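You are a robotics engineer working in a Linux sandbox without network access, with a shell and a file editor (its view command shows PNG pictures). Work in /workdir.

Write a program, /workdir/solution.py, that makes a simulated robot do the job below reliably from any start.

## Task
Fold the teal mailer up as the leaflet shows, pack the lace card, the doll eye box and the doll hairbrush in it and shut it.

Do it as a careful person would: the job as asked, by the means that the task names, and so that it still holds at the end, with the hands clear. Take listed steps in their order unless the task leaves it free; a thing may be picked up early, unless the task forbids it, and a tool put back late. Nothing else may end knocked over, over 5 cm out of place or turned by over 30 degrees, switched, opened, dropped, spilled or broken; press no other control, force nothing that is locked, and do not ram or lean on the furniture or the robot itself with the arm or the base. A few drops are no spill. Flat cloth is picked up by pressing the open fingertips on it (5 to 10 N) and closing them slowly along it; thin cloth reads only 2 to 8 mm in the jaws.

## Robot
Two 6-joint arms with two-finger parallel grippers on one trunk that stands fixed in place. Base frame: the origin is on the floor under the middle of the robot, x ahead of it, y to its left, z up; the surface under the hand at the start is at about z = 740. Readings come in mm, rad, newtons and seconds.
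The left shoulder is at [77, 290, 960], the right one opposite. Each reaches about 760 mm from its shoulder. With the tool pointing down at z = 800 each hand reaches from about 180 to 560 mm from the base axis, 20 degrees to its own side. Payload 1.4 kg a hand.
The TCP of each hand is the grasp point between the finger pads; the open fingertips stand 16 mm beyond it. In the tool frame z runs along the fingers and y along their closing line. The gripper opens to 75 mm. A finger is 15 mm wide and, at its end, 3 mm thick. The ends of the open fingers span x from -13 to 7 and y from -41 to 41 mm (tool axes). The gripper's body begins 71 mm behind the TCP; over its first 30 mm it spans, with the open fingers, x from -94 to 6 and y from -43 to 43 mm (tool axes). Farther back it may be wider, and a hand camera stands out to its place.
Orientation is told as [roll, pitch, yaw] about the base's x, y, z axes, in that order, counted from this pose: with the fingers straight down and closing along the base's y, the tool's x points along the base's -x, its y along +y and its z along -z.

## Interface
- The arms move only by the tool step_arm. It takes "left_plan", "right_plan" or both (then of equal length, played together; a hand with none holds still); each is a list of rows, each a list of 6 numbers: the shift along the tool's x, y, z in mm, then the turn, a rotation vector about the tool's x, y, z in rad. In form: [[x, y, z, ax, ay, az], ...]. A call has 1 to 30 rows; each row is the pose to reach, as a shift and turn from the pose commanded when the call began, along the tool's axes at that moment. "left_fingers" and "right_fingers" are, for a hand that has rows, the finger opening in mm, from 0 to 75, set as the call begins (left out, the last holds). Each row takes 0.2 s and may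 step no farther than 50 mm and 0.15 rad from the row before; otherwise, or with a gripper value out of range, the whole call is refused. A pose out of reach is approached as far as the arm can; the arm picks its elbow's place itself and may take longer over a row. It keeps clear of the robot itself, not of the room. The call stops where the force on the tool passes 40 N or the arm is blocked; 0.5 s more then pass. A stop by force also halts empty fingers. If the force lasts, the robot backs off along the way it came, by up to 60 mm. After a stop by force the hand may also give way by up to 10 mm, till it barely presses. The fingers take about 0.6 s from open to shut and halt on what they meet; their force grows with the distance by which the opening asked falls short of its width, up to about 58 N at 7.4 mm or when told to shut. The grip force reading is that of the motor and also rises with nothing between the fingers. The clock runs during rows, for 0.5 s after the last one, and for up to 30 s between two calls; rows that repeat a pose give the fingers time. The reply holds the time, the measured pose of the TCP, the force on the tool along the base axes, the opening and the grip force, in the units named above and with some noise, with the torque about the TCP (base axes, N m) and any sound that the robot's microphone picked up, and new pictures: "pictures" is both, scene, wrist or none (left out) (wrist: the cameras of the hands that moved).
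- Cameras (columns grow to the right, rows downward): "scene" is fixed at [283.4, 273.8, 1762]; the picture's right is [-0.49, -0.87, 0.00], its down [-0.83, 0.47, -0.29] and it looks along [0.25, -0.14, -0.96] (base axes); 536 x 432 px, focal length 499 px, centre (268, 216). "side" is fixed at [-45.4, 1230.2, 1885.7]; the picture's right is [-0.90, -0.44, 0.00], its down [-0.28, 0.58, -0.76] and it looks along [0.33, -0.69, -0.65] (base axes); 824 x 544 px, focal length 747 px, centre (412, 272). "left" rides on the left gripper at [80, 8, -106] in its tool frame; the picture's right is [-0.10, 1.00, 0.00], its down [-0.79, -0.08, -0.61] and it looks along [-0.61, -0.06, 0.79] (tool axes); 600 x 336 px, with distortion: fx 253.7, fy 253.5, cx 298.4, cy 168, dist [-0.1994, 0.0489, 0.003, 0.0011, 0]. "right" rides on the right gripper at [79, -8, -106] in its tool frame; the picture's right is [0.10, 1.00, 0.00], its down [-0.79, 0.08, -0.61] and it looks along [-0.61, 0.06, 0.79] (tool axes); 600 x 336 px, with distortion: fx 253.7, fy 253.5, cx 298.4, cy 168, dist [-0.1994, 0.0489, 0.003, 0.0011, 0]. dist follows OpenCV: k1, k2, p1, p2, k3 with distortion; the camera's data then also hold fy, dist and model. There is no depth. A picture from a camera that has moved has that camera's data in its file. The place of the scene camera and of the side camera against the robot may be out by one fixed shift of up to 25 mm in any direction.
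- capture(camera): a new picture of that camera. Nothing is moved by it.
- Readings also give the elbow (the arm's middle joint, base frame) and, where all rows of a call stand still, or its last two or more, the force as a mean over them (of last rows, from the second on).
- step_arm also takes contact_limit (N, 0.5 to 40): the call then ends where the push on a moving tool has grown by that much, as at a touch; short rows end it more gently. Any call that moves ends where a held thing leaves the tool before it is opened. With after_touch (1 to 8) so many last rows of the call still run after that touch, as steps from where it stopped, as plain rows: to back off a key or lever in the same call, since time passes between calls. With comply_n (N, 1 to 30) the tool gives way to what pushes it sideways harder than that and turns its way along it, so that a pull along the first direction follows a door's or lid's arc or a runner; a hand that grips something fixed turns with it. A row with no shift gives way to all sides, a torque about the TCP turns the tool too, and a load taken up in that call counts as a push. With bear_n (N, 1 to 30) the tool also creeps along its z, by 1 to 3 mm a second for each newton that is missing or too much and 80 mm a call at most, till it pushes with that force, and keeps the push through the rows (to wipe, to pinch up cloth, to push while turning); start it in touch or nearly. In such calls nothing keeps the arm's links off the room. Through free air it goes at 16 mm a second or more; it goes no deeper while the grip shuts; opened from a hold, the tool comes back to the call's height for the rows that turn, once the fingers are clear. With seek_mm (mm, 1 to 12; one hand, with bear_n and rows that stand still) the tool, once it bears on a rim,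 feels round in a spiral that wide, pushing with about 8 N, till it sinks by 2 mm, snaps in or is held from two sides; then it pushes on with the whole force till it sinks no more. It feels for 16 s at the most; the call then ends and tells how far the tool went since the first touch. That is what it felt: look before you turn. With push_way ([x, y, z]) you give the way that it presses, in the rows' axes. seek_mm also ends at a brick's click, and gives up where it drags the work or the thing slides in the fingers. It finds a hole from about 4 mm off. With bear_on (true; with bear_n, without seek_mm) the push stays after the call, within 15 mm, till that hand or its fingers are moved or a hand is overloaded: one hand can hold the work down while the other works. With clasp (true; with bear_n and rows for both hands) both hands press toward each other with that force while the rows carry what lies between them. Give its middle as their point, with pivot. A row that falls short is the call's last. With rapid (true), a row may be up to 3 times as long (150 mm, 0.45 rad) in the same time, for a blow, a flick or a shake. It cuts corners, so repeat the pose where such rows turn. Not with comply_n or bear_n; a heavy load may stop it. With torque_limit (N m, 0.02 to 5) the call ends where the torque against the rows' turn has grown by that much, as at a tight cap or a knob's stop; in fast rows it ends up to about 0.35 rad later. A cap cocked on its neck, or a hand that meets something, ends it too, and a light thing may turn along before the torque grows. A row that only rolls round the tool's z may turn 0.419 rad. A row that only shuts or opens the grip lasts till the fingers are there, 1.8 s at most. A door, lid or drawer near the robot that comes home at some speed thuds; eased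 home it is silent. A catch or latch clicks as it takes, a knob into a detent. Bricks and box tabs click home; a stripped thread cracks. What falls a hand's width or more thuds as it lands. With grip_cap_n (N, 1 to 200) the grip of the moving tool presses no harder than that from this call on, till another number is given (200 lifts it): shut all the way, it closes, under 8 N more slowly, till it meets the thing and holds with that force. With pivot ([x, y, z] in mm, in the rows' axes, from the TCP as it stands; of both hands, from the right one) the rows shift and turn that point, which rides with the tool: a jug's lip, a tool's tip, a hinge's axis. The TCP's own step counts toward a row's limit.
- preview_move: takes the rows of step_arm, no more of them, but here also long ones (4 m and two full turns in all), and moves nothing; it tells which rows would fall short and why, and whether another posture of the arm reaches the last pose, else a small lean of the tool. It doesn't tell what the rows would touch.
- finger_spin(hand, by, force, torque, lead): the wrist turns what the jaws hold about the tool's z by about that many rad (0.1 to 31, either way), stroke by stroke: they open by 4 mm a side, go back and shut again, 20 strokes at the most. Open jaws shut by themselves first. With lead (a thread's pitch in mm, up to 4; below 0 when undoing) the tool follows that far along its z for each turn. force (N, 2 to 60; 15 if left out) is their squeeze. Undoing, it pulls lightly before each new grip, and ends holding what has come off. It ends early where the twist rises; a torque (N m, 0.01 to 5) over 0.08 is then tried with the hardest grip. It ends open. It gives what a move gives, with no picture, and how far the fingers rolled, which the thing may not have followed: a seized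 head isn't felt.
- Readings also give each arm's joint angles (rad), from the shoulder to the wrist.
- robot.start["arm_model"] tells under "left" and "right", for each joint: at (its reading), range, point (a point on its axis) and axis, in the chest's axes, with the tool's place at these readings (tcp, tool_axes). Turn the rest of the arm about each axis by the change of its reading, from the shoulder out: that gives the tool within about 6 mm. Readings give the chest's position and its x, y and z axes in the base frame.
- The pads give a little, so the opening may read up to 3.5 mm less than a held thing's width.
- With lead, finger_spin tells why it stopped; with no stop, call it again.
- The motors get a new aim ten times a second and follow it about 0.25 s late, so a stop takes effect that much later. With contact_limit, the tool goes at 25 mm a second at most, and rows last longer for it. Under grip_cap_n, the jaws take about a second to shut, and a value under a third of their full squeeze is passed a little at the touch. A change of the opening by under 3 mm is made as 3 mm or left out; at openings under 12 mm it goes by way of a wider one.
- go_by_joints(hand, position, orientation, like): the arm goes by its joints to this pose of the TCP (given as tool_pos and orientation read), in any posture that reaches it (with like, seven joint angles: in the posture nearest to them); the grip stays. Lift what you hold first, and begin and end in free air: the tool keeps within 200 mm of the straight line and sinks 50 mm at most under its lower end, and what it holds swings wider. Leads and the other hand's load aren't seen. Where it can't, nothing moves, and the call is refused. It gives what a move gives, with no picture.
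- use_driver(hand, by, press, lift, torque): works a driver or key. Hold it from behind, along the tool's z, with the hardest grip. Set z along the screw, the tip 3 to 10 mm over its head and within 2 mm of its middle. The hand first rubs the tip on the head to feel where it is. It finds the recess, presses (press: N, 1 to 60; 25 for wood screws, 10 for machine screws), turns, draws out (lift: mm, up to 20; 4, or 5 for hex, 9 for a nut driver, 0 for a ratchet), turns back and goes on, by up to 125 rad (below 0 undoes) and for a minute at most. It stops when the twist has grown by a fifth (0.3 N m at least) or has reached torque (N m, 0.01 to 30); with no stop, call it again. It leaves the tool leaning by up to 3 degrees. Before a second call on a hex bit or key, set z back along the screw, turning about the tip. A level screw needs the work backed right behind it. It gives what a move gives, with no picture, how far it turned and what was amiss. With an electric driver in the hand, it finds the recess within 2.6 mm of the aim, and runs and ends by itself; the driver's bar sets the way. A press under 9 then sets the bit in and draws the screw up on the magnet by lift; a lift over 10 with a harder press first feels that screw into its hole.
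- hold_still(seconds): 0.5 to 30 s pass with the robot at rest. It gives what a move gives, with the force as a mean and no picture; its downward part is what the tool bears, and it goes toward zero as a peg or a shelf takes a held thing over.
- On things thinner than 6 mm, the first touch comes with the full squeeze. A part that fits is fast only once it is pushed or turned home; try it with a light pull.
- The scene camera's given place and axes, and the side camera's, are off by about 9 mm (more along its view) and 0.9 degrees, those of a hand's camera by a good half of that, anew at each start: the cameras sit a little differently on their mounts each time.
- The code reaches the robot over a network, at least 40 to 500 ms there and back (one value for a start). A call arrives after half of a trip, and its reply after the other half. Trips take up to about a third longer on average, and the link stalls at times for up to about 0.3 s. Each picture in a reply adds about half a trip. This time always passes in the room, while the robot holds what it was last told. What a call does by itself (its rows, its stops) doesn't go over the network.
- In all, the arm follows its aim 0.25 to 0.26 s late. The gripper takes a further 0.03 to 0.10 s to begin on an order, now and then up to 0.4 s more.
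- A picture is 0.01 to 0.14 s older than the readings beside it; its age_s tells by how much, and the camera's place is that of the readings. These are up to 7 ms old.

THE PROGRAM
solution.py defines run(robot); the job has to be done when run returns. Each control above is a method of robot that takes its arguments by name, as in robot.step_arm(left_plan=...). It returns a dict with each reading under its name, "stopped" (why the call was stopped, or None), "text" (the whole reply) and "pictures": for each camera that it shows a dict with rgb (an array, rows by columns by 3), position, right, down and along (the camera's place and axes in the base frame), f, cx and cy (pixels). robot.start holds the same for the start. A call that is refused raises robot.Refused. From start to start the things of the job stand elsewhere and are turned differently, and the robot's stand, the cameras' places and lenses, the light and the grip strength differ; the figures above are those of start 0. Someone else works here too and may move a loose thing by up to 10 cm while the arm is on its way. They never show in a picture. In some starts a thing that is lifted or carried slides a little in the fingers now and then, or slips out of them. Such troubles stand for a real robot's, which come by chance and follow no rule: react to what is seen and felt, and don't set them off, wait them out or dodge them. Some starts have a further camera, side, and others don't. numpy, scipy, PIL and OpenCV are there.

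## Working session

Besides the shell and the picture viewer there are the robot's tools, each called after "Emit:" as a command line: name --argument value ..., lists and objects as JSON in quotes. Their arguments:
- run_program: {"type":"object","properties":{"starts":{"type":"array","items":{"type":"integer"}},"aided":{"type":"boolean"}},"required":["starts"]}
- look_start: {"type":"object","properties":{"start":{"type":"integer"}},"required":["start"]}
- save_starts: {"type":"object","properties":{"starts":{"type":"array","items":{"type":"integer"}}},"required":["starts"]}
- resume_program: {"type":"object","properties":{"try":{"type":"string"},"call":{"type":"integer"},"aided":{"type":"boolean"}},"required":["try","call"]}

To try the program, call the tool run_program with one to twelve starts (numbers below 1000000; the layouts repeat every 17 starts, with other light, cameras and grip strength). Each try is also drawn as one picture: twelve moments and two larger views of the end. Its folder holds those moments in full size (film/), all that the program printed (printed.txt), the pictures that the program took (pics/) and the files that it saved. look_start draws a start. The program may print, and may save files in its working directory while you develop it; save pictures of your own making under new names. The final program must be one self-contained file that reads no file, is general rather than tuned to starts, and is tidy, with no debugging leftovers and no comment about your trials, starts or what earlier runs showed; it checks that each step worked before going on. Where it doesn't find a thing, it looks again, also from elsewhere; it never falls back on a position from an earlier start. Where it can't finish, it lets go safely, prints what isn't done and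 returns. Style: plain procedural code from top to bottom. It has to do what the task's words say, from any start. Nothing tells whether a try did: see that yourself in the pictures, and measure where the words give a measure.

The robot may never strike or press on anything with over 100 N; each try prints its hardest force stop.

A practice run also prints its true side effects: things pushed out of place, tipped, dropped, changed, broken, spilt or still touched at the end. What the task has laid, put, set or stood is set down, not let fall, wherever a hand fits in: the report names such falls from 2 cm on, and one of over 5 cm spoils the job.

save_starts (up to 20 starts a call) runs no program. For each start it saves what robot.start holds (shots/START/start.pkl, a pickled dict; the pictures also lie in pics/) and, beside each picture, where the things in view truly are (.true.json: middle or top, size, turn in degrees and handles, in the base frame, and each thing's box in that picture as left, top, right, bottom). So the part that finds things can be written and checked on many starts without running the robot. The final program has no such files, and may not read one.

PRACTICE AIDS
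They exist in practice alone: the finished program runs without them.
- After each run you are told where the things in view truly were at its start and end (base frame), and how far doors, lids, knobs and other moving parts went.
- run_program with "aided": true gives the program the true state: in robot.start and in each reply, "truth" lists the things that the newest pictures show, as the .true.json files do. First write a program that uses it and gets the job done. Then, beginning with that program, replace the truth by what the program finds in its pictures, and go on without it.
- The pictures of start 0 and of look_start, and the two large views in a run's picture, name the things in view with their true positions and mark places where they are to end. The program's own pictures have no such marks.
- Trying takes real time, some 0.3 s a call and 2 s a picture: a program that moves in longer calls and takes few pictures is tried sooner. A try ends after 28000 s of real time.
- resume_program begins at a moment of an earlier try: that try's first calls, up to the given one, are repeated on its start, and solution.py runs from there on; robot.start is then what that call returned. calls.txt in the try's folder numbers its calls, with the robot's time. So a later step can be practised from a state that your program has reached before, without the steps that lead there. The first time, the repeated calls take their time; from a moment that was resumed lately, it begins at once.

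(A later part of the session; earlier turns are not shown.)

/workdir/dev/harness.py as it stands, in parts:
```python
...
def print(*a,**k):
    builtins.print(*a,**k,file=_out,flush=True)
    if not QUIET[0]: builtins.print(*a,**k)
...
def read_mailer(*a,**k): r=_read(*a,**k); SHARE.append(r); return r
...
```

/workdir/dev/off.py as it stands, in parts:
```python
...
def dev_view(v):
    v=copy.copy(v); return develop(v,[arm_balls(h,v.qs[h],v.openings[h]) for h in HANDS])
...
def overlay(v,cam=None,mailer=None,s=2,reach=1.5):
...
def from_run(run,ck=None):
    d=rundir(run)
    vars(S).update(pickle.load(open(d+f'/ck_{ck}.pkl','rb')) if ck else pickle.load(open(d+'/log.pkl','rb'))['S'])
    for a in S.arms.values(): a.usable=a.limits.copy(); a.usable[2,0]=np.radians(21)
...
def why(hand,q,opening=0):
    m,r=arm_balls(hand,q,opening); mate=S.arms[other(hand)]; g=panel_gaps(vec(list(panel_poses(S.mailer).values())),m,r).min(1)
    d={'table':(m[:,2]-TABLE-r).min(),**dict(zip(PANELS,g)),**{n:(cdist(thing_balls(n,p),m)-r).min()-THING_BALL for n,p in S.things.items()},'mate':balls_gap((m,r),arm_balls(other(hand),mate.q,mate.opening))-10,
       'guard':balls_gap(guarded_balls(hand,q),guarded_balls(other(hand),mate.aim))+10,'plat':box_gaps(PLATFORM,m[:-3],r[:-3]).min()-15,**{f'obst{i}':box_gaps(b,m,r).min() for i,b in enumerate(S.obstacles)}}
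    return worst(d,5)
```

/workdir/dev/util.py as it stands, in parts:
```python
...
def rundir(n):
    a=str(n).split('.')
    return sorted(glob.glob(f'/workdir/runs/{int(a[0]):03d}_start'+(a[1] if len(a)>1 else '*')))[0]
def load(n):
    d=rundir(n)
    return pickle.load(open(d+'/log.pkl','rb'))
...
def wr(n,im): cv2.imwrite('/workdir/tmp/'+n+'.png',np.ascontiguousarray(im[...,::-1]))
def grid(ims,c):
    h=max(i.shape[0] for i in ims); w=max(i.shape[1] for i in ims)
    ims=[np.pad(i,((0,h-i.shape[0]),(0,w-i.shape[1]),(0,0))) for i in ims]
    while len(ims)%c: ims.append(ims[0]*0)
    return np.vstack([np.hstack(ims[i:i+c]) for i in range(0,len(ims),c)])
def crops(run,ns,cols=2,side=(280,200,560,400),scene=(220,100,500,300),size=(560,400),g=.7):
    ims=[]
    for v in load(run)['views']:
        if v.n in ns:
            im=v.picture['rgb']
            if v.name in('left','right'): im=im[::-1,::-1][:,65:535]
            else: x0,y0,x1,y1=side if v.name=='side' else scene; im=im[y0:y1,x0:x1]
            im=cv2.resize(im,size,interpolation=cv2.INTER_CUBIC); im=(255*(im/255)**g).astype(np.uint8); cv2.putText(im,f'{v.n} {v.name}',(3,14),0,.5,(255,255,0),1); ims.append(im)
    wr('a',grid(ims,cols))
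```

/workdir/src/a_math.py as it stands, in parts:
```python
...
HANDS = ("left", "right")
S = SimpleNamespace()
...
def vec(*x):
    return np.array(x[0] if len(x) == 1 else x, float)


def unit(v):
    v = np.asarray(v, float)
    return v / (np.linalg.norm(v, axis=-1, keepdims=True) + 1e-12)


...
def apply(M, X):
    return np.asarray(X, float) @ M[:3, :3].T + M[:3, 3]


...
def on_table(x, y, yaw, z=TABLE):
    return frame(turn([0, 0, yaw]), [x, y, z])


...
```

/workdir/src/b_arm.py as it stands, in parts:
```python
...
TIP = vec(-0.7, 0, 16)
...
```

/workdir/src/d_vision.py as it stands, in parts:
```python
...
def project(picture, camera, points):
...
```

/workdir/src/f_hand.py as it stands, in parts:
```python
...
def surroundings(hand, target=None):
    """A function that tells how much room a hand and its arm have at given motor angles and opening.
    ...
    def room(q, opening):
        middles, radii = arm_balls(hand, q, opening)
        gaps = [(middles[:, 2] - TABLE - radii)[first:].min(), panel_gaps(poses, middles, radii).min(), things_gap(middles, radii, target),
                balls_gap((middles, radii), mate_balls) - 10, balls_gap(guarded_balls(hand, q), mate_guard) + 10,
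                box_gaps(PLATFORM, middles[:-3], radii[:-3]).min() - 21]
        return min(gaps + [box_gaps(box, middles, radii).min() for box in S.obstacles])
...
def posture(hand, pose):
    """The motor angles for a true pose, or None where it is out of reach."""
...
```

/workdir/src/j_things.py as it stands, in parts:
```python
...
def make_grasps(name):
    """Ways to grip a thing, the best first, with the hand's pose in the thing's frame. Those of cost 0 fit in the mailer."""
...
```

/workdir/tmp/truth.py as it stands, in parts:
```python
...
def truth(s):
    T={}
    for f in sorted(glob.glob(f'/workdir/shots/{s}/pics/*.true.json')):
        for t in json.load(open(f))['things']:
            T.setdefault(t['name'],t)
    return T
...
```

```bash
cd /workdir && for s in 1 6; do echo == $s; cut -c1-200 runs/084_start$s/out.txt | awk '{print}' | head -48 | tail -$([ $s = 1 ] && echo 48 || echo 48) | cut -c1-170; done | grep -v "^fold t" | head -90
```

```text
== 1
  find card:s72(-1 -1 1) card:r44(-2 -3 5) card:r66(-0 -2 1)  box:s73(-3 -1 -2)  box:r79(-1 0 -0)  box:r27(-175 144 -30) rush:s89(-0 -2 -2) rush:r60(2 -23 2) rush:r93(1 0
ready 24 station 424 -205 ck 97
  pick[106] c0.0 p29 t180 w40  box:r79(0 -1 -0)
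clear_way t193 (347 260 24) off 2 -0 -0 s97  ck 121
  find card:l55(2 -2 5) card:r27(-316 -24 54) card:s71(-1 -1 1)  box:l35(230 -76 14)  box:r24(7 7 86)  box:s51(182 -250 23) rush:l93(1 -4 -2) rush:r20(-394 169 -10) rush:
  pick[132] c0.0 p29 t180 w44 card:r74(2 -2 1)
clear_way t246 (346 260 24) off 1 -0 -0 s97  ck 146
  find card:l69(-1 3 0) card:r25(-305 32 -29) card:s71(-1 -0 2)  box:l55(276 -4 -65)  box:r25(6 7 86)  box:s51(182 -250 23) rush:l93(-1 -2 0) rush:r15(82 234 -6) rush:s90
  pick[161] c3.3 p22 t-15 w14 rush:r86(-0 2 0)
clear_way t324 (346 260 24) off 1 0 -0 s96  ck 175
  find card:l67(0 1 -3) card:r22(-305 33 -29) card:s70(-1 -0 2)  box:l37(230 -77 14)  box:r17(6 8 86)  box:s53(185 -249 35) rush:l68(5 -29 166) rush:r14(180 511 151) rush
slide_bla t375 (391 145 37) off 1 -1 -1 s99  ck 194
  pick[203] c1.8 p29 t0 w45 card:r69(2 1 -1) card:r71(2 1 -2)
clear_way t420 (391 146 37) off 1 -0 -1 s99  ck 218
  find card:l64(1 1 2) card:r27(-342 26 26) card:s73(-1 -2 -1)  box:l39(308 2 61)  box:r52(2 3 0)  box:s53(185 -249 35) rush:l89(0 -2 0) rush:r26(-296 468 148) rush:s90(-
slide_bla t468 (376 116 43) off 1 -1 -0 s97  ck 236
  at 239 ['put_aside', 'choose_spot'] Backing off: there is no room to put the lace card aside
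clear_way t497 (376 117 43) off 1 -0 -0 s97  ck 249
  find card:r69(2 -2 0) card:l63(-0 0 2) card:r39(-289 12 30) card:s72(-1 -2 -1)  box:l36(312 -1 61)  box:r72(2 1 0)  box:s53(185 -249 35) rush:l91(-1 -2 0) rush:r25(-297
  at 252 ['put_aside', 'choose_spot'] Backing off: there is no room to put the lace card aside
clear_way t532 (376 117 43) off 1 -0 -0 s97  ck 262
  find card:r70(2 -2 0) card:l62(1 0 2) card:r38(-290 11 30) card:s71(-1 -2 -1)  box:l35(339 -78 -72)  box:r71(2 2 0)  box:s53(185 -249 35) rush:l91(0 -2 0) rush:r24(-298
  at 265 ['put_aside', 'choose_spot'] Backing off: there is no room to put the lace card aside
clear_way t568 (376 116 43) off 1 -1 -0 s97  ck 275
  find card:r70(2 -2 0) card:l63(-0 1 2) card:r40(-290 10 30) card:s71(-1 -2 -1)  box:l38(311 -0 61)  box:r73(2 0 2)  box:s53(185 -249 35) rush:l90(-1 -1 0) rush:r21(-294
  at 278 ['put_aside', 'choose_spot'] Backing off: there is no room to put the lace card aside
clear_way t602 (376 116 43) off 1 -1 -0 s97  ck 288
  find card:r70(2 -2 0) card:l63(1 -1 2) card:r40(-290 11 30) card:s71(-1 -1 -1)  box:l37(310 -1 59)  box:r72(1 2 0)  box:s53(185 -249 35) rush:l91(0 -4 0) rush:r22(-297 
  at 291 ['put_aside', 'choose_spot'] Backing off: there is no room to put the lace card aside
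clear_way t637 (376 116 43) off 1 -1 -0 s97  ck 301
  find card:r69(2 -2 0) card:l62(1 0 4) card:r38(-290 11 30) card:s72(-1 -2 -1)  box:l39(311 -0 59)  box:r71(2 1 2)  box:s53(185 -249 35) rush:l91(-1 -3 0) rush:r23(-298 
  at 304 ['put_aside', 'choose_spot'] Backing off: there is no room to put the lace card aside
clear_way t671 (377 116 43) off 2 -1 -0 s97  ck 314
  find card:r69(2 -2 0) card:l64(2 -1 2) card:r38(-290 10 30) card:s72(-1 -2 -1)  box:l39(313 -2 59)  box:r71(2 2 4)  box:s53(185 -249 35) rush:l91(0 -4 0) rush:r23(-298 
  at 317 ['put_aside', 'choose_spot'] Backing off: there is no room to put the lace card aside
clear_way t706 (376 117 43) off 1 -0 -0 s97  ck 327
  find card:r71(3 -1 1) card:l62(-0 1 2) card:r39(-290 11 30) card:s72(-1 -2 -1)  box:l37(310 -0 59)  box:r72(1 2 0)  box:s53(185 -250 35) rush:l90(-1 -1 0) rush:r22(-298
  at 330 ['put_aside', 'choose_spot'] Backing off: there is no room to put the lace card aside
clear_way t739 (376 116 43) off 1 -1 -0 s97  ck 340
  find card:r71(2 -1 2) card:l62(1 -1 2) card:r39(-290 12 30) card:s71(-1 -2 -1)  box:l40(313 -2 61)  box:r72(1 1 0)  box:s53(185 -249 35) rush:l91(0 -3 0) rush:r21(-298 
  at 343 ['put_aside', 'choose_spot'] Backing off: there is no room to put the lace card aside
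clear_way t774 (376 116 43) off 1 -1 -0 s97  ck 353
  find card:r70(2 -2 0) card:l63(2 -1 2) card:r41(-290 11 30) card:s71(-1 -1 -1)  box:l33(339 -77 -72)  box:r72(2 2 0)  box:s53(185 -249 35) rush:l91(1 -5 0) rush:r24(-29
  at 353 ['crease', 'slide_blank', 'clear_way'] Backing off: the things could not be put aside
  at 363 ['put_aside', 'choose_spot'] Backing off: there is no room to put the lace card aside
clear_way t815 (376 116 43) off 1 -1 -0 s97  ck 373
  find card:r69(2 -1 0) card:l64(1 -1 2) card:r39(-290 11 30) card:s71(-1 -2 -1)  box:l34(338 -78 -72)  box:r72(2 2 2)  box:s53(185 -250 35) rush:l91(-1 -3 0) rush:r23(-2
== 6
  find card:s28(110 12 62) card:r47(49 -425 -49) card:r69(-7 -2 2)  box:s0(266 -115 -61)  box:r59(-8 -1 1)  box:r46(95 58 83) rush:s30(97 308 69) rush:r92(-5 1 1) rush:r9
ready 24 station 418 -256 ck 100
  pick[108] c0.0 p29 t180 w40  box:r78(-8 -2 -1)
clear_way t229 (349 172 -10) off -7 -1 -0 s100  ck 126
  find card:l66(-7 -3 2) card:r24(143 214 -71) card:s25(143 214 -82)  box:l88(-8 -1 2)  box:r10(-407 76 69)  box:s28(-327 -132 -17) rush:l89(-5 -4 3) rush:r11(169 324 73)
  pick[133] c0.0 p29 t0 w44 card:r66(-7 2 0)
clear_way t274 (348 172 -10) off -8 -1 -0 s100  ck 149
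  find card:l68(-9 -1 -2) card:r24(170 250 -18) card:s23(171 250 -29)  box:l88(-10 1 2)  box:r23(58 272 73)  box:s28(-245 -133 -11) rush:l87(-7 -2 3) rush:r11(168 324 73)
slide_bla t311 (361 115 -1) off -7 -1 0 s99  ck 167
  pick[320] c0.0 p29 t0 w44 card:r67(-7 -0 0)
clear_way t621 (341 104 3) off -7 -3 0 s92 LBear=-0/-8 RBear=-0/-8 ck 334
  find card:l59(-11 -4 -2) card:r28(117 190 -22) card:s17(-343 91 -33)  box:l87(-9 -2 6)  box:r28(56 232 71)  box:s84(-9 1 4) rush:l46(-218 -63 140) rush:r28(2 290 59) ru
slide_bla t698 (387 114 1) off -7 -2 0 s98 LBear=-1/-8 RBear=-1/-8 ck 359
  SOUND 563 heard: click, click
slide_box t1174 (388 113 -0) off -8 -2 -0 s97 LBear=84/90 RFear=83/72 RBear=87/74 ck 611
  SOUND 656 heard: click, click
slide_box t1322 (385 73 0) off -7 -1 0 s94  ck 694
  pick[701] c1.5 p29 t15 w44 card:r63(-6 1 0)
pack t1376 (385 73 0) off -7 -1 0 s97 Rtop=94/89 ck 718
  find card:l48(-5 -5 -2) card:r48(-10 3 -2) card:s66(-7 -2 0)
  pick[726] c0.0 p29 t0 w44 card:r67(-5 -2 0)
pack t1441 (384 75 -1) off -7 -1 0 s99 Rtop=94/89 ck 745
  at 747 ['approach', 'choose_grasp'] Backing off: there is no way to grip the doll eye box
pack t1466 (385 75 -1) off -6 -1 0 s98 Rtop=94/89 ck 757
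  find  box:r41(-30 21 -63)  box:r79(-9 1 -2)  box:l83(-11 -6 -90)  box:r1(-469 34 57)  box:s78(-13 -6 -90)
  at 757 ['approach', 'choose_grasp'] Backing off: there is no way to grip the doll eye box
pack t1477 (384 75 -1) off -7 -1 0 s98 Rtop=95/89 ck 764
  find  box:l83(-12 -6 -90)  box:r3(-469 32 57)  box:s78(-13 -6 -90)
  at 764 ['approach', 'choose_grasp'] Backing off: there is no way to grip the doll eye box
pack t1488 (385 75 -1) off -6 -1 0 s98 Rtop=95/89 ck 771
  find  box:l82(-11 -8 -90)  box:r2(-469 32 57)  box:s78(-14 -6 88)
  at 771 ['approach', 'choose_grasp'] Backing off: there is no way to grip the doll eye box
pack t1498 (385 75 -1) off -6 -1 0 s98 Rtop=96/89 ck 778
  find  box:l83(-10 -6 -90)  box:r2(-469 32 57)  box:s78(-13 -6 -90)
  at 778 ['approach', 'choose_grasp'] Backing off: there is no way to grip the doll eye box
pack t1508 (385 75 -1) off -6 -1 0 s98 Rtop=96/89 ck 785
```

View /workdir/runs/084_start4/film.png

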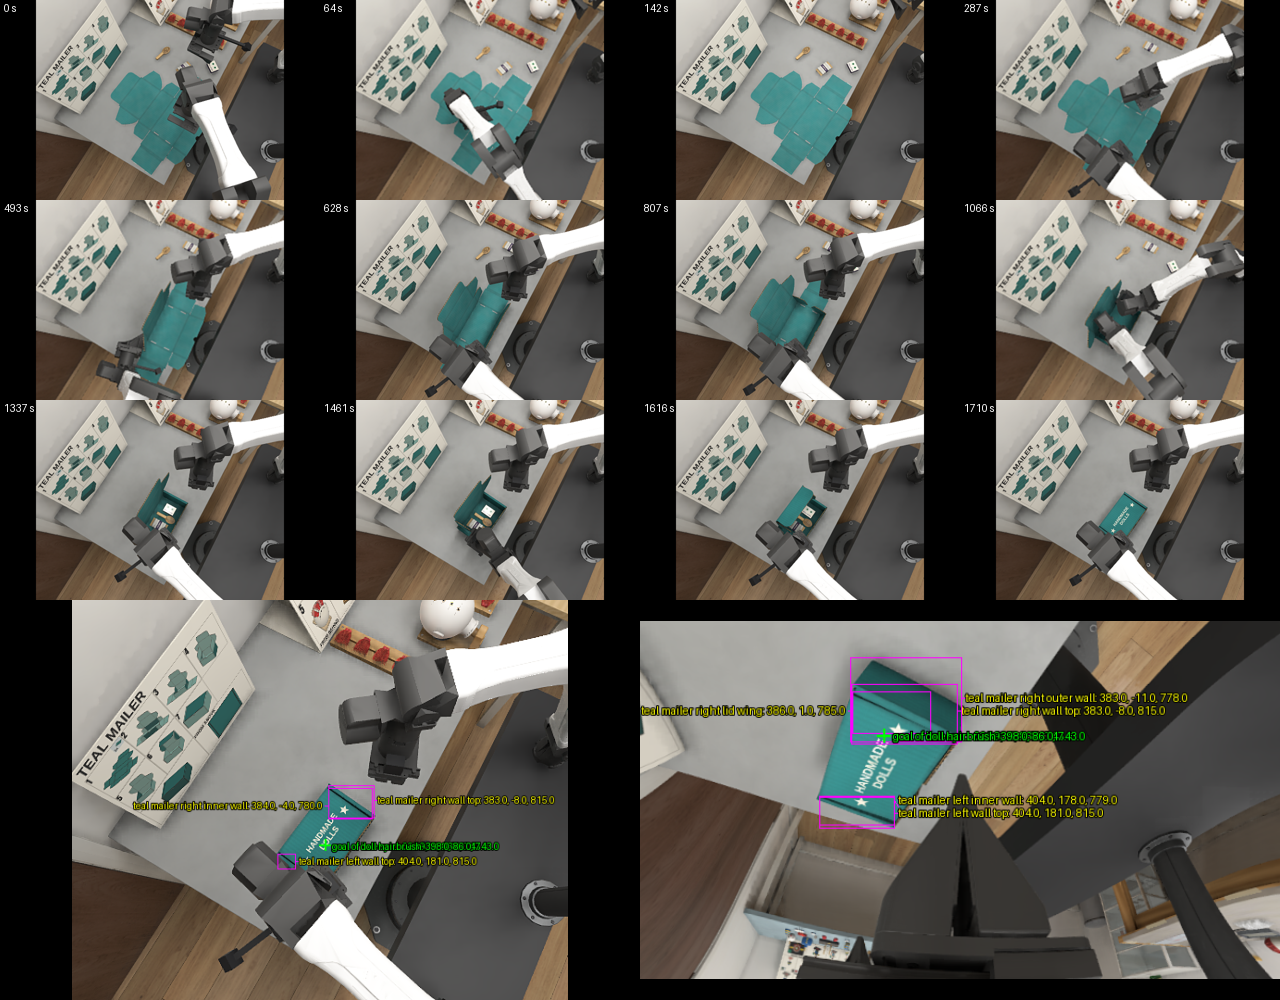

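```bash
cd /workdir && ls runs/084_start4; cat > tmp/g5.py <<'E'
exec(open('/workdir/dev/off.py').read())
D=load('84.6'); last=None
for e in D['log']:
    for t in e['r'].get('truth',[]):
        if t['name']=='doll eye box':
            c=vec(*t['centre'][:2],t['yaw'])
            if last is None or abs(c-last).max()>3: print(e['n'],e['r']['time_s'],c,e['true']['right'][:3,3]); last=c
from_run('84.6',757); print(S.things,S.station)
name='doll eye box'; place=S.things[name]; room=surroundings('right',name); res=[]
for g in make_grasps(name):
    P=on_table(*place)@g.hold; q=posture('right',P)
    if q is None: continue
    res.append((room(q,g.opening),np.degrees(q[2]),g.pitch,g.turn,g.cost,why('right',q,g.opening)))
res.sort(key=lambda r:-r[0]); print(len(res)); [print(r) for r in res[:6]]
E
python3 tmp/g5.py
```

```text
calls.txt
ck_124.pkl
ck_142.pkl
ck_163.pkl
ck_183.pkl
ck_204.pkl
ck_225.pkl
ck_289.pkl
ck_309.pkl
ck_347.pkl
ck_376.pkl
ck_404.pkl
ck_431.pkl
ck_459.pkl
ck_544.pkl
ck_597.pkl
ck_622.pkl
ck_648.pkl
ck_674.pkl
ck_701.pkl
ck_758.pkl
ck_817.pkl
ck_870.pkl
ck_908.pkl
ck_925.pkl
ck_97.pkl
film
film.png
log.pkl
out.txt
pics
printed.txt
solution.py
1 1.1 [437. -75. -10.] [ 272.5 -439.1  978.9]
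108 197.1 [433. -80. -10.] [417.9 -79.8 802.3]
109 201.1 [ 629. -111.   19.] [ 614.5 -113.2  802.3]
110 202.8 [ 636. -108.   19.] [ 622.1 -109.9  771. ]
116 210.8 [ 640. -107.   19.] [ 625.2 -110.3  758.8]
746 1448.9 [ 698. -151.   21.] [ 614.1 -115.   800.2]
{'doll hairbrush': array([ 509.6, -159.4,    0.5]), 'doll eye box': array([ 692.2, -151.8,    0.3])} [ 418. -256.]
29
(np.float64(-8.600651456134983), np.float64(25.421912773386595), 44, -30, 5.942857142857143, 'obst3 -8; obst4 -8; table 1; doll hairbrush 7; doll eye box 10;')
(np.float64(-10.0), np.float64(32.79187932956749), 40, -15, 3.871428571428571, 'obst3 -10; obst4 -10; table 1; doll eye box 12; doll hairbrush 13;')
(np.float64(-10.0), np.float64(47.16574667869456), 44, -15, 4.442857142857143, 'obst3 -10; obst4 -10; table 1; doll hairbrush 4; doll eye box 12;')
(np.float64(-10.526242521000114), np.float64(43.56878847866866), 44, -30, 4.142857142857142, 'obst4 -10; obst3 -10; doll hairbrush 0; table 0; doll eye box 9;')
(np.float64(-12.15729311353968), np.float64(28.40051058548027), 40, -30, 3.571428571428571, 'obst4 -12; obst3 -10; table 0; doll eye box 9; doll hairbrush 9;')
(np.float64(-14.203857787454012), np.float64(25.186038042165656), 36, 0, 1.8, 'obst3 -14; obst4 -14; table 1; doll eye box 11; obst0 25;')
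```

```bash
cd /workdir && cat > tmp/g6.py <<'E'
exec(open('/workdir/dev/off.py').read())
D=load('84.6'); from_run('84.6',757); ims=[]
for v in D['views']:
    if v.n in (746,747,749,750,751,755,756) or (v.n<100 and v.n>88):
        im=cv2.resize(v.picture['rgb'],None,fx=1.3,fy=1.3)
        for lo,hi,sk in S.obstacles[3:6]:
            for a in range(3):
                for i in (0,1):
                    for j in (0,1):
                        p=np.zeros((30,3)); p[:,a]=np.linspace(lo[a],hi[a],30); p[:,(a+1)%3]=(lo,hi)[i][(a+1)%3]; p[:,(a+2)%3]=(lo,hi)[j][(a+2)%3]
                        ok=unit(p-v.camera[:3,3])@v.camera[:3,2]>.5
                        if ok.sum()>1: cv2.polylines(im,[np.round(1.3*project(v.picture,v.camera,p[ok])).astype(np.int32)],False,(255,0,255),1)
        if v.name in HANDS: im=im[::-1,::-1].copy()
        cv2.putText(im,f'{v.n} {v.name}',(3,14),0,.5,(255,255,0),1); print(v.n,v.name)
        if v.name=='right' and v.n in(746,749,750,751,96,99,93): ims.append(im)
wr('a',grid(ims[-4:],2))
E
python3 tmp/g6.py
```

```text
91 right
93 scene
96 right
99 right
747 right
755 right
756 scene
```

View /workdir/tmp/a.png

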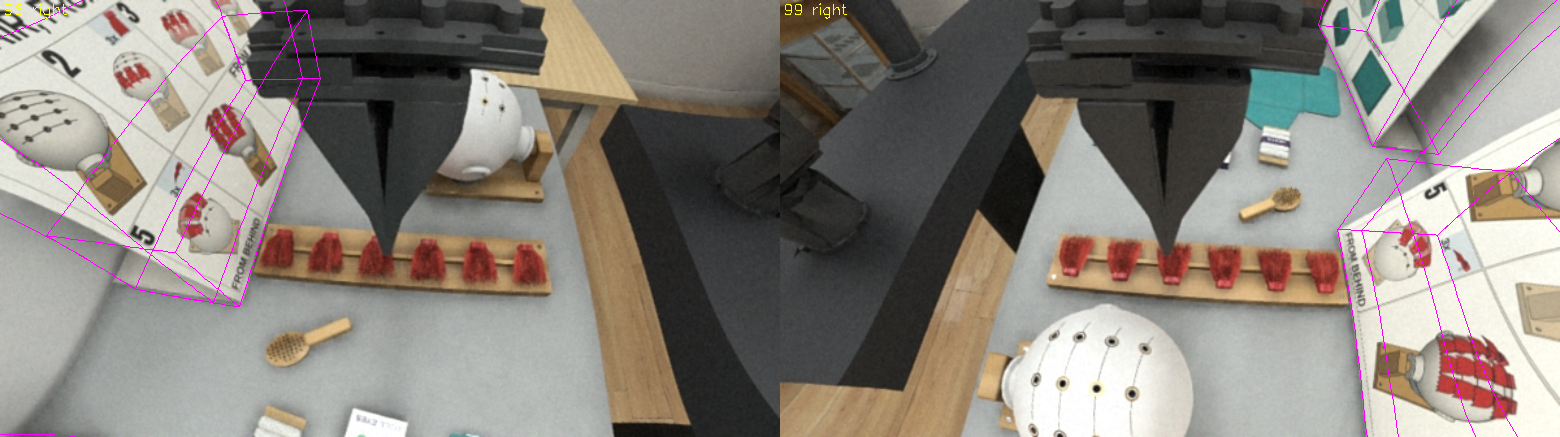

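```bash
cd /workdir && cat > tmp/g7.py <<'E'
exec(open('/workdir/dev/off.py').read())
import re
for run in ('84.3','84.8','84.6','84.4','84.7','82.0'):
    D=load(run); d=rundir(run); txt=open(d+('/out.txt' if run[:2]=='84' else '/printed.txt')).read()
    ck=int([l for l in txt.split('\n') if 'Louter=' in l][0].split()[-1]); from_run(run,ck)
    V=[dev_view(v) for v in D['views'] if ck-3<=v.n<ck]; T={}
    for v in V: T.update({k:t['now'] for k,t in v.truth.items() if 'now' in t})
    t=time.time(); s=read_mailer(V,['right front ear','right back ear'])
    print(run,ck,round(s,2),[(round(S.mailer.angles[k]),T.get(k)) for k in ('right front ear','right back ear')],round(time.time()-t,1))
    if run=='84.3': wr('a',grid([overlay(v) for v in V[1:2]],1))
E
python3 tmp/g7.py
```

```text
84.3 656 0.93 [(73, 74.5), (68, 68.6)] 0.7
84.8 655 0.91 [(73, 73.2), (65, 65.3)] 0.7
84.6 586 0.99 [(71, 71.7), (73, 74.1)] 0.7
84.4 544 0.92 [(85, 85.5), (85, 85.1)] 0.7
84.7 686 0.94 [(88, 88.4), (86, 86.7)] 0.7
82.0 556 0.94 [(87, 88.2), (83, 84.4)] 0.7
```

View /workdir/tmp/a.png

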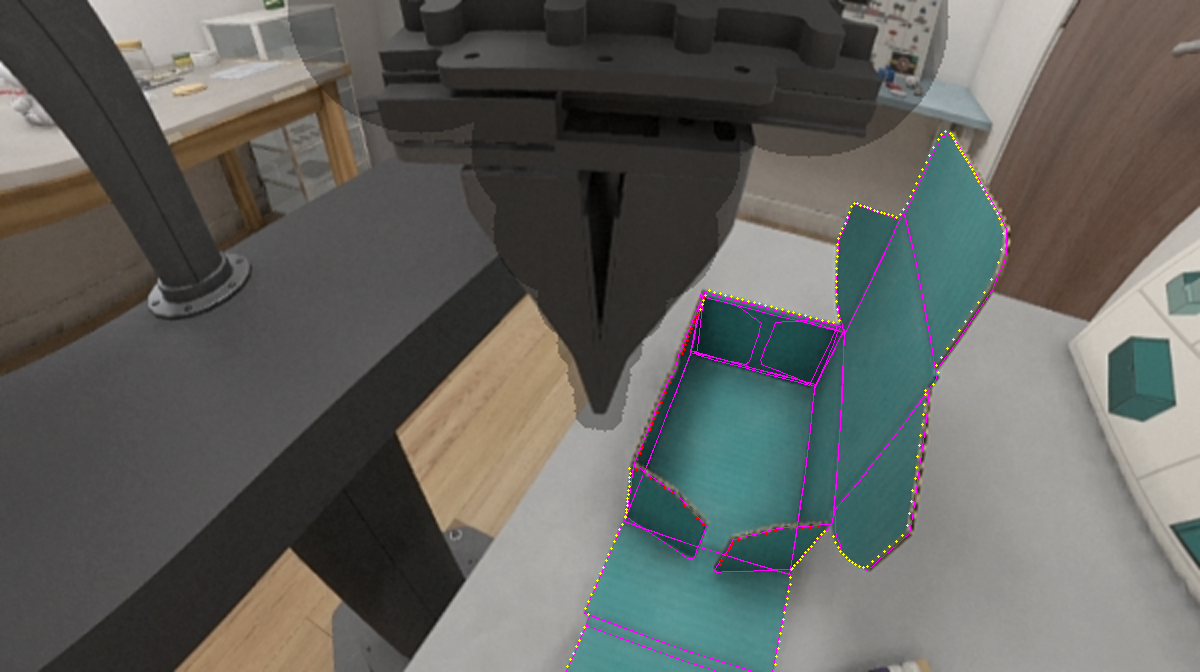

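```bash
cd /workdir && cat > tmp/g8.py <<'E'
exec(open('/workdir/dev/off.py').read())
for run in sys.argv[1:]:
    try: L=load(run)['log']
    except Exception as e: continue
    for i,e in enumerate(L):
        if 'click' in e['r']['text']:
            h=min(HANDS,key=lambda h:abs(e['r'][h+'_grip_width']-9.5)); j=i
            while j>0 and L[j]['r'][h+'_grip_width']<20: j-=1
            print(run,h[0],' '.join(f"{x['r'][h+'_grip_width']:.1f}/{x['r'][h+'_grip_force']:.0f}/{x['r'][h+'_contact_force'][2]:.0f}/{apply(x['true'][h],TIP)[2]-740:.0f}"+'!'*x['r']['text'].count('click') for x in L[j+1:i+3]))
E
python3 tmp/g8.py 84.3 84.8 84.6 84.4 84.7 82.0 $(seq -f '%g.14' 63 71)
```

```text
84.3 l 14.3/3/-0/19 14.0/2/5/18 13.8/1/7/15 8.6/26/14/14 8.6/25/21/14 8.6/26/24/13 8.6/26/26/11 8.6/26/30/9 8.6/26/31/10 14.8/1/23/13 13.0/4/20/13 13.0/4/21/13 10.1/10/22/13 10.1/6/22/13 10.1/6/24/13 10.1/6/26/12 10.1/6/28/9 10.1/6/31/8 15.1/0/13/13 9.1/7/10/14 9.1/7/19/13 9.4/5/23/12!! 15.3/0/26/10 15.1/0/27/7
84.8 l 15.3/1/5/18 15.1/1/7/15 9.0/6/15/13 9.2/6/19/12 9.4/6/22/11 9.4/5/25/9 9.4/5/26/8 9.4/5/23/9 16.6/6/20/11 16.2/4/20/11 16.0/4/20/11 14.9/9/21/11 14.0/3/23/11 14.0/4/25/10 14.0/4/26/10 14.0/3/28/7 13.9/3/23/10 14.8/0/14/13 8.5/44/9/13 9.2/6/19/11 9.4/7/22/10 9.4/6/25/8 9.4/7/19/9 9.4/7/26/7!! 15.3/0/15/10 15.1/0/26/6
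84.6 l 15.0/1/0/18 14.7/2/3/17 14.7/0/10/14 9.0/7/14/13 9.2/6/19/12 9.2/6/25/11 9.2/6/27/8 9.2/7/25/10 9.2/6/28/5 15.0/0/12/11!! 9.2/7/22/10 15.2/0/26/8
84.6 r 14.7/4/0/19 14.5/2/-0/19 14.3/2/5/15 9.2/7/9/14 9.2/7/16/12 9.2/7/22/11 9.2/8/24/9 9.2/7/24/10 9.2/7/24/8 14.0/8/18/11 13.3/4/17/11 9.2/10/17/11 9.2/8/19/10 9.2/8/21/9 9.4/6/22/9!! 15.2/0/19/8 15.4/0/24/7
84.4 l 13.9/3/0/17 13.5/2/4/16 13.5/1/13/14 8.6/33/18/14 8.6/33/24/13 8.6/33/26/12 8.6/33/27/10 8.6/32/29/8 8.6/33/30/8 14.9/1/25/12 8.6/36/21/12 8.6/37/22/12 8.6/37/26/12 8.6/37/26/11 8.6/37/28/8 8.6/37/29/8 14.5/0/15/12!! 9.2/7/13/12 15.2/0/26/10
84.4 r 15.2/4/0/21 15.2/2/-0/18 14.9/2/4/15 8.9/7/7/14 8.9/6/16/12 8.9/7/21/11 9.2/6/23/10!! 14.9/0/18/9 15.2/0/19/9
84.7 l 14.7/2/0/21 14.4/1/2/17 14.4/0/10/14 9.0/18/15/13 9.0/18/23/11 9.0/18/24/12 9.0/18/28/8 9.0/18/28/8 9.0/18/25/9 14.7/0/21/12 9.3/7/19/12 9.0/7/21/12 9.0/6/24/11 9.0/6/26/10 9.3/7/27/6 9.3/7/23/10 15.0/0/13/12!! 9.3/6/11/12 15.4/0/24/9
84.7 r 15.7/3/0/24 15.4/2/3/20 9.6/2/6/14 8.6/29/17/12 8.6/29/22/11 8.6/30/23/10 8.6/29/24/8 8.6/29/24/10 14.4/0/17/11 8.6/32/16/11 8.6/32/15/11 8.6/32/20/10 8.6/32/21/9 8.6/32/21/9 8.6/32/19/10 14.7/0/7/13!! 9.3/6/5/14 15.0/0/20/8
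82.0 l 14.4/3/1/16 14.0/1/3/16 14.0/0/14/14 8.6/27/17/14 8.6/26/24/13 8.6/26/26/13 8.6/26/27/10 8.6/26/31/9 8.6/26/32/9 14.8/0/24/12 9.4/6/21/12 9.4/7/24/11!! 15.1/0/27/9 15.1/0/28/7
67.14 l 12.4/0/1/21 9.9/3/4/20 9.7/3/1/19 9.4/2/4/17 10.1/5/14/12 13.1/0/19/12 13.1/0/23/11!! 13.1/0/26/10 13.1/0/-2/14Traceback (most recent call last):
  File "/workdir/tmp/g8.py", line 8, in <module>
    while j>0 and L[j]['r'][h+'_grip_width']<20: j-=1
                  ~~~~~~~~~^^^^^^^^^^^^^^^^^
KeyError: 'right_grip_width'
```

```bash
cd /workdir && ls src dev && wc -l src/*.py
```

```text
dev:
bot.py
cr.py
dry.py
e1.py
e10.py
e11.py
e12.py
e13.py
e14.py
e15.py
e16.py
e17.py
e18.py
e19.py
e2.py
e3.py
e4.py
e5.py
e6.py
e7.py
e8.py
e9.py
ed.py
fit0.py
fit1.py
fit2.py
harness.py
kin.py
lg.py
off.py
scan.py
show.py
util.py
x.py

src:
a_math.py
b_arm.py
c_mailer.py
d_vision.py
d_vision2.py
d_vision3.py
e_start.py
f_hand.py
f_look.py
g_fold.py
h_walls.py
i_sides.py
j_things.py
k_lid.py
l_run.py
    92 src/a_math.py
   252 src/b_arm.py
   100 src/c_mailer.py
   237 src/d_vision.py
    78 src/d_vision2.py
   113 src/d_vision3.py
    79 src/e_start.py
   191 src/f_hand.py
   111 src/f_look.py
   157 src/g_fold.py
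    88 src/h_walls.py
   181 src/i_sides.py
   202 src/j_things.py
   174 src/k_lid.py
    42 src/l_run.py
  2097 total
```

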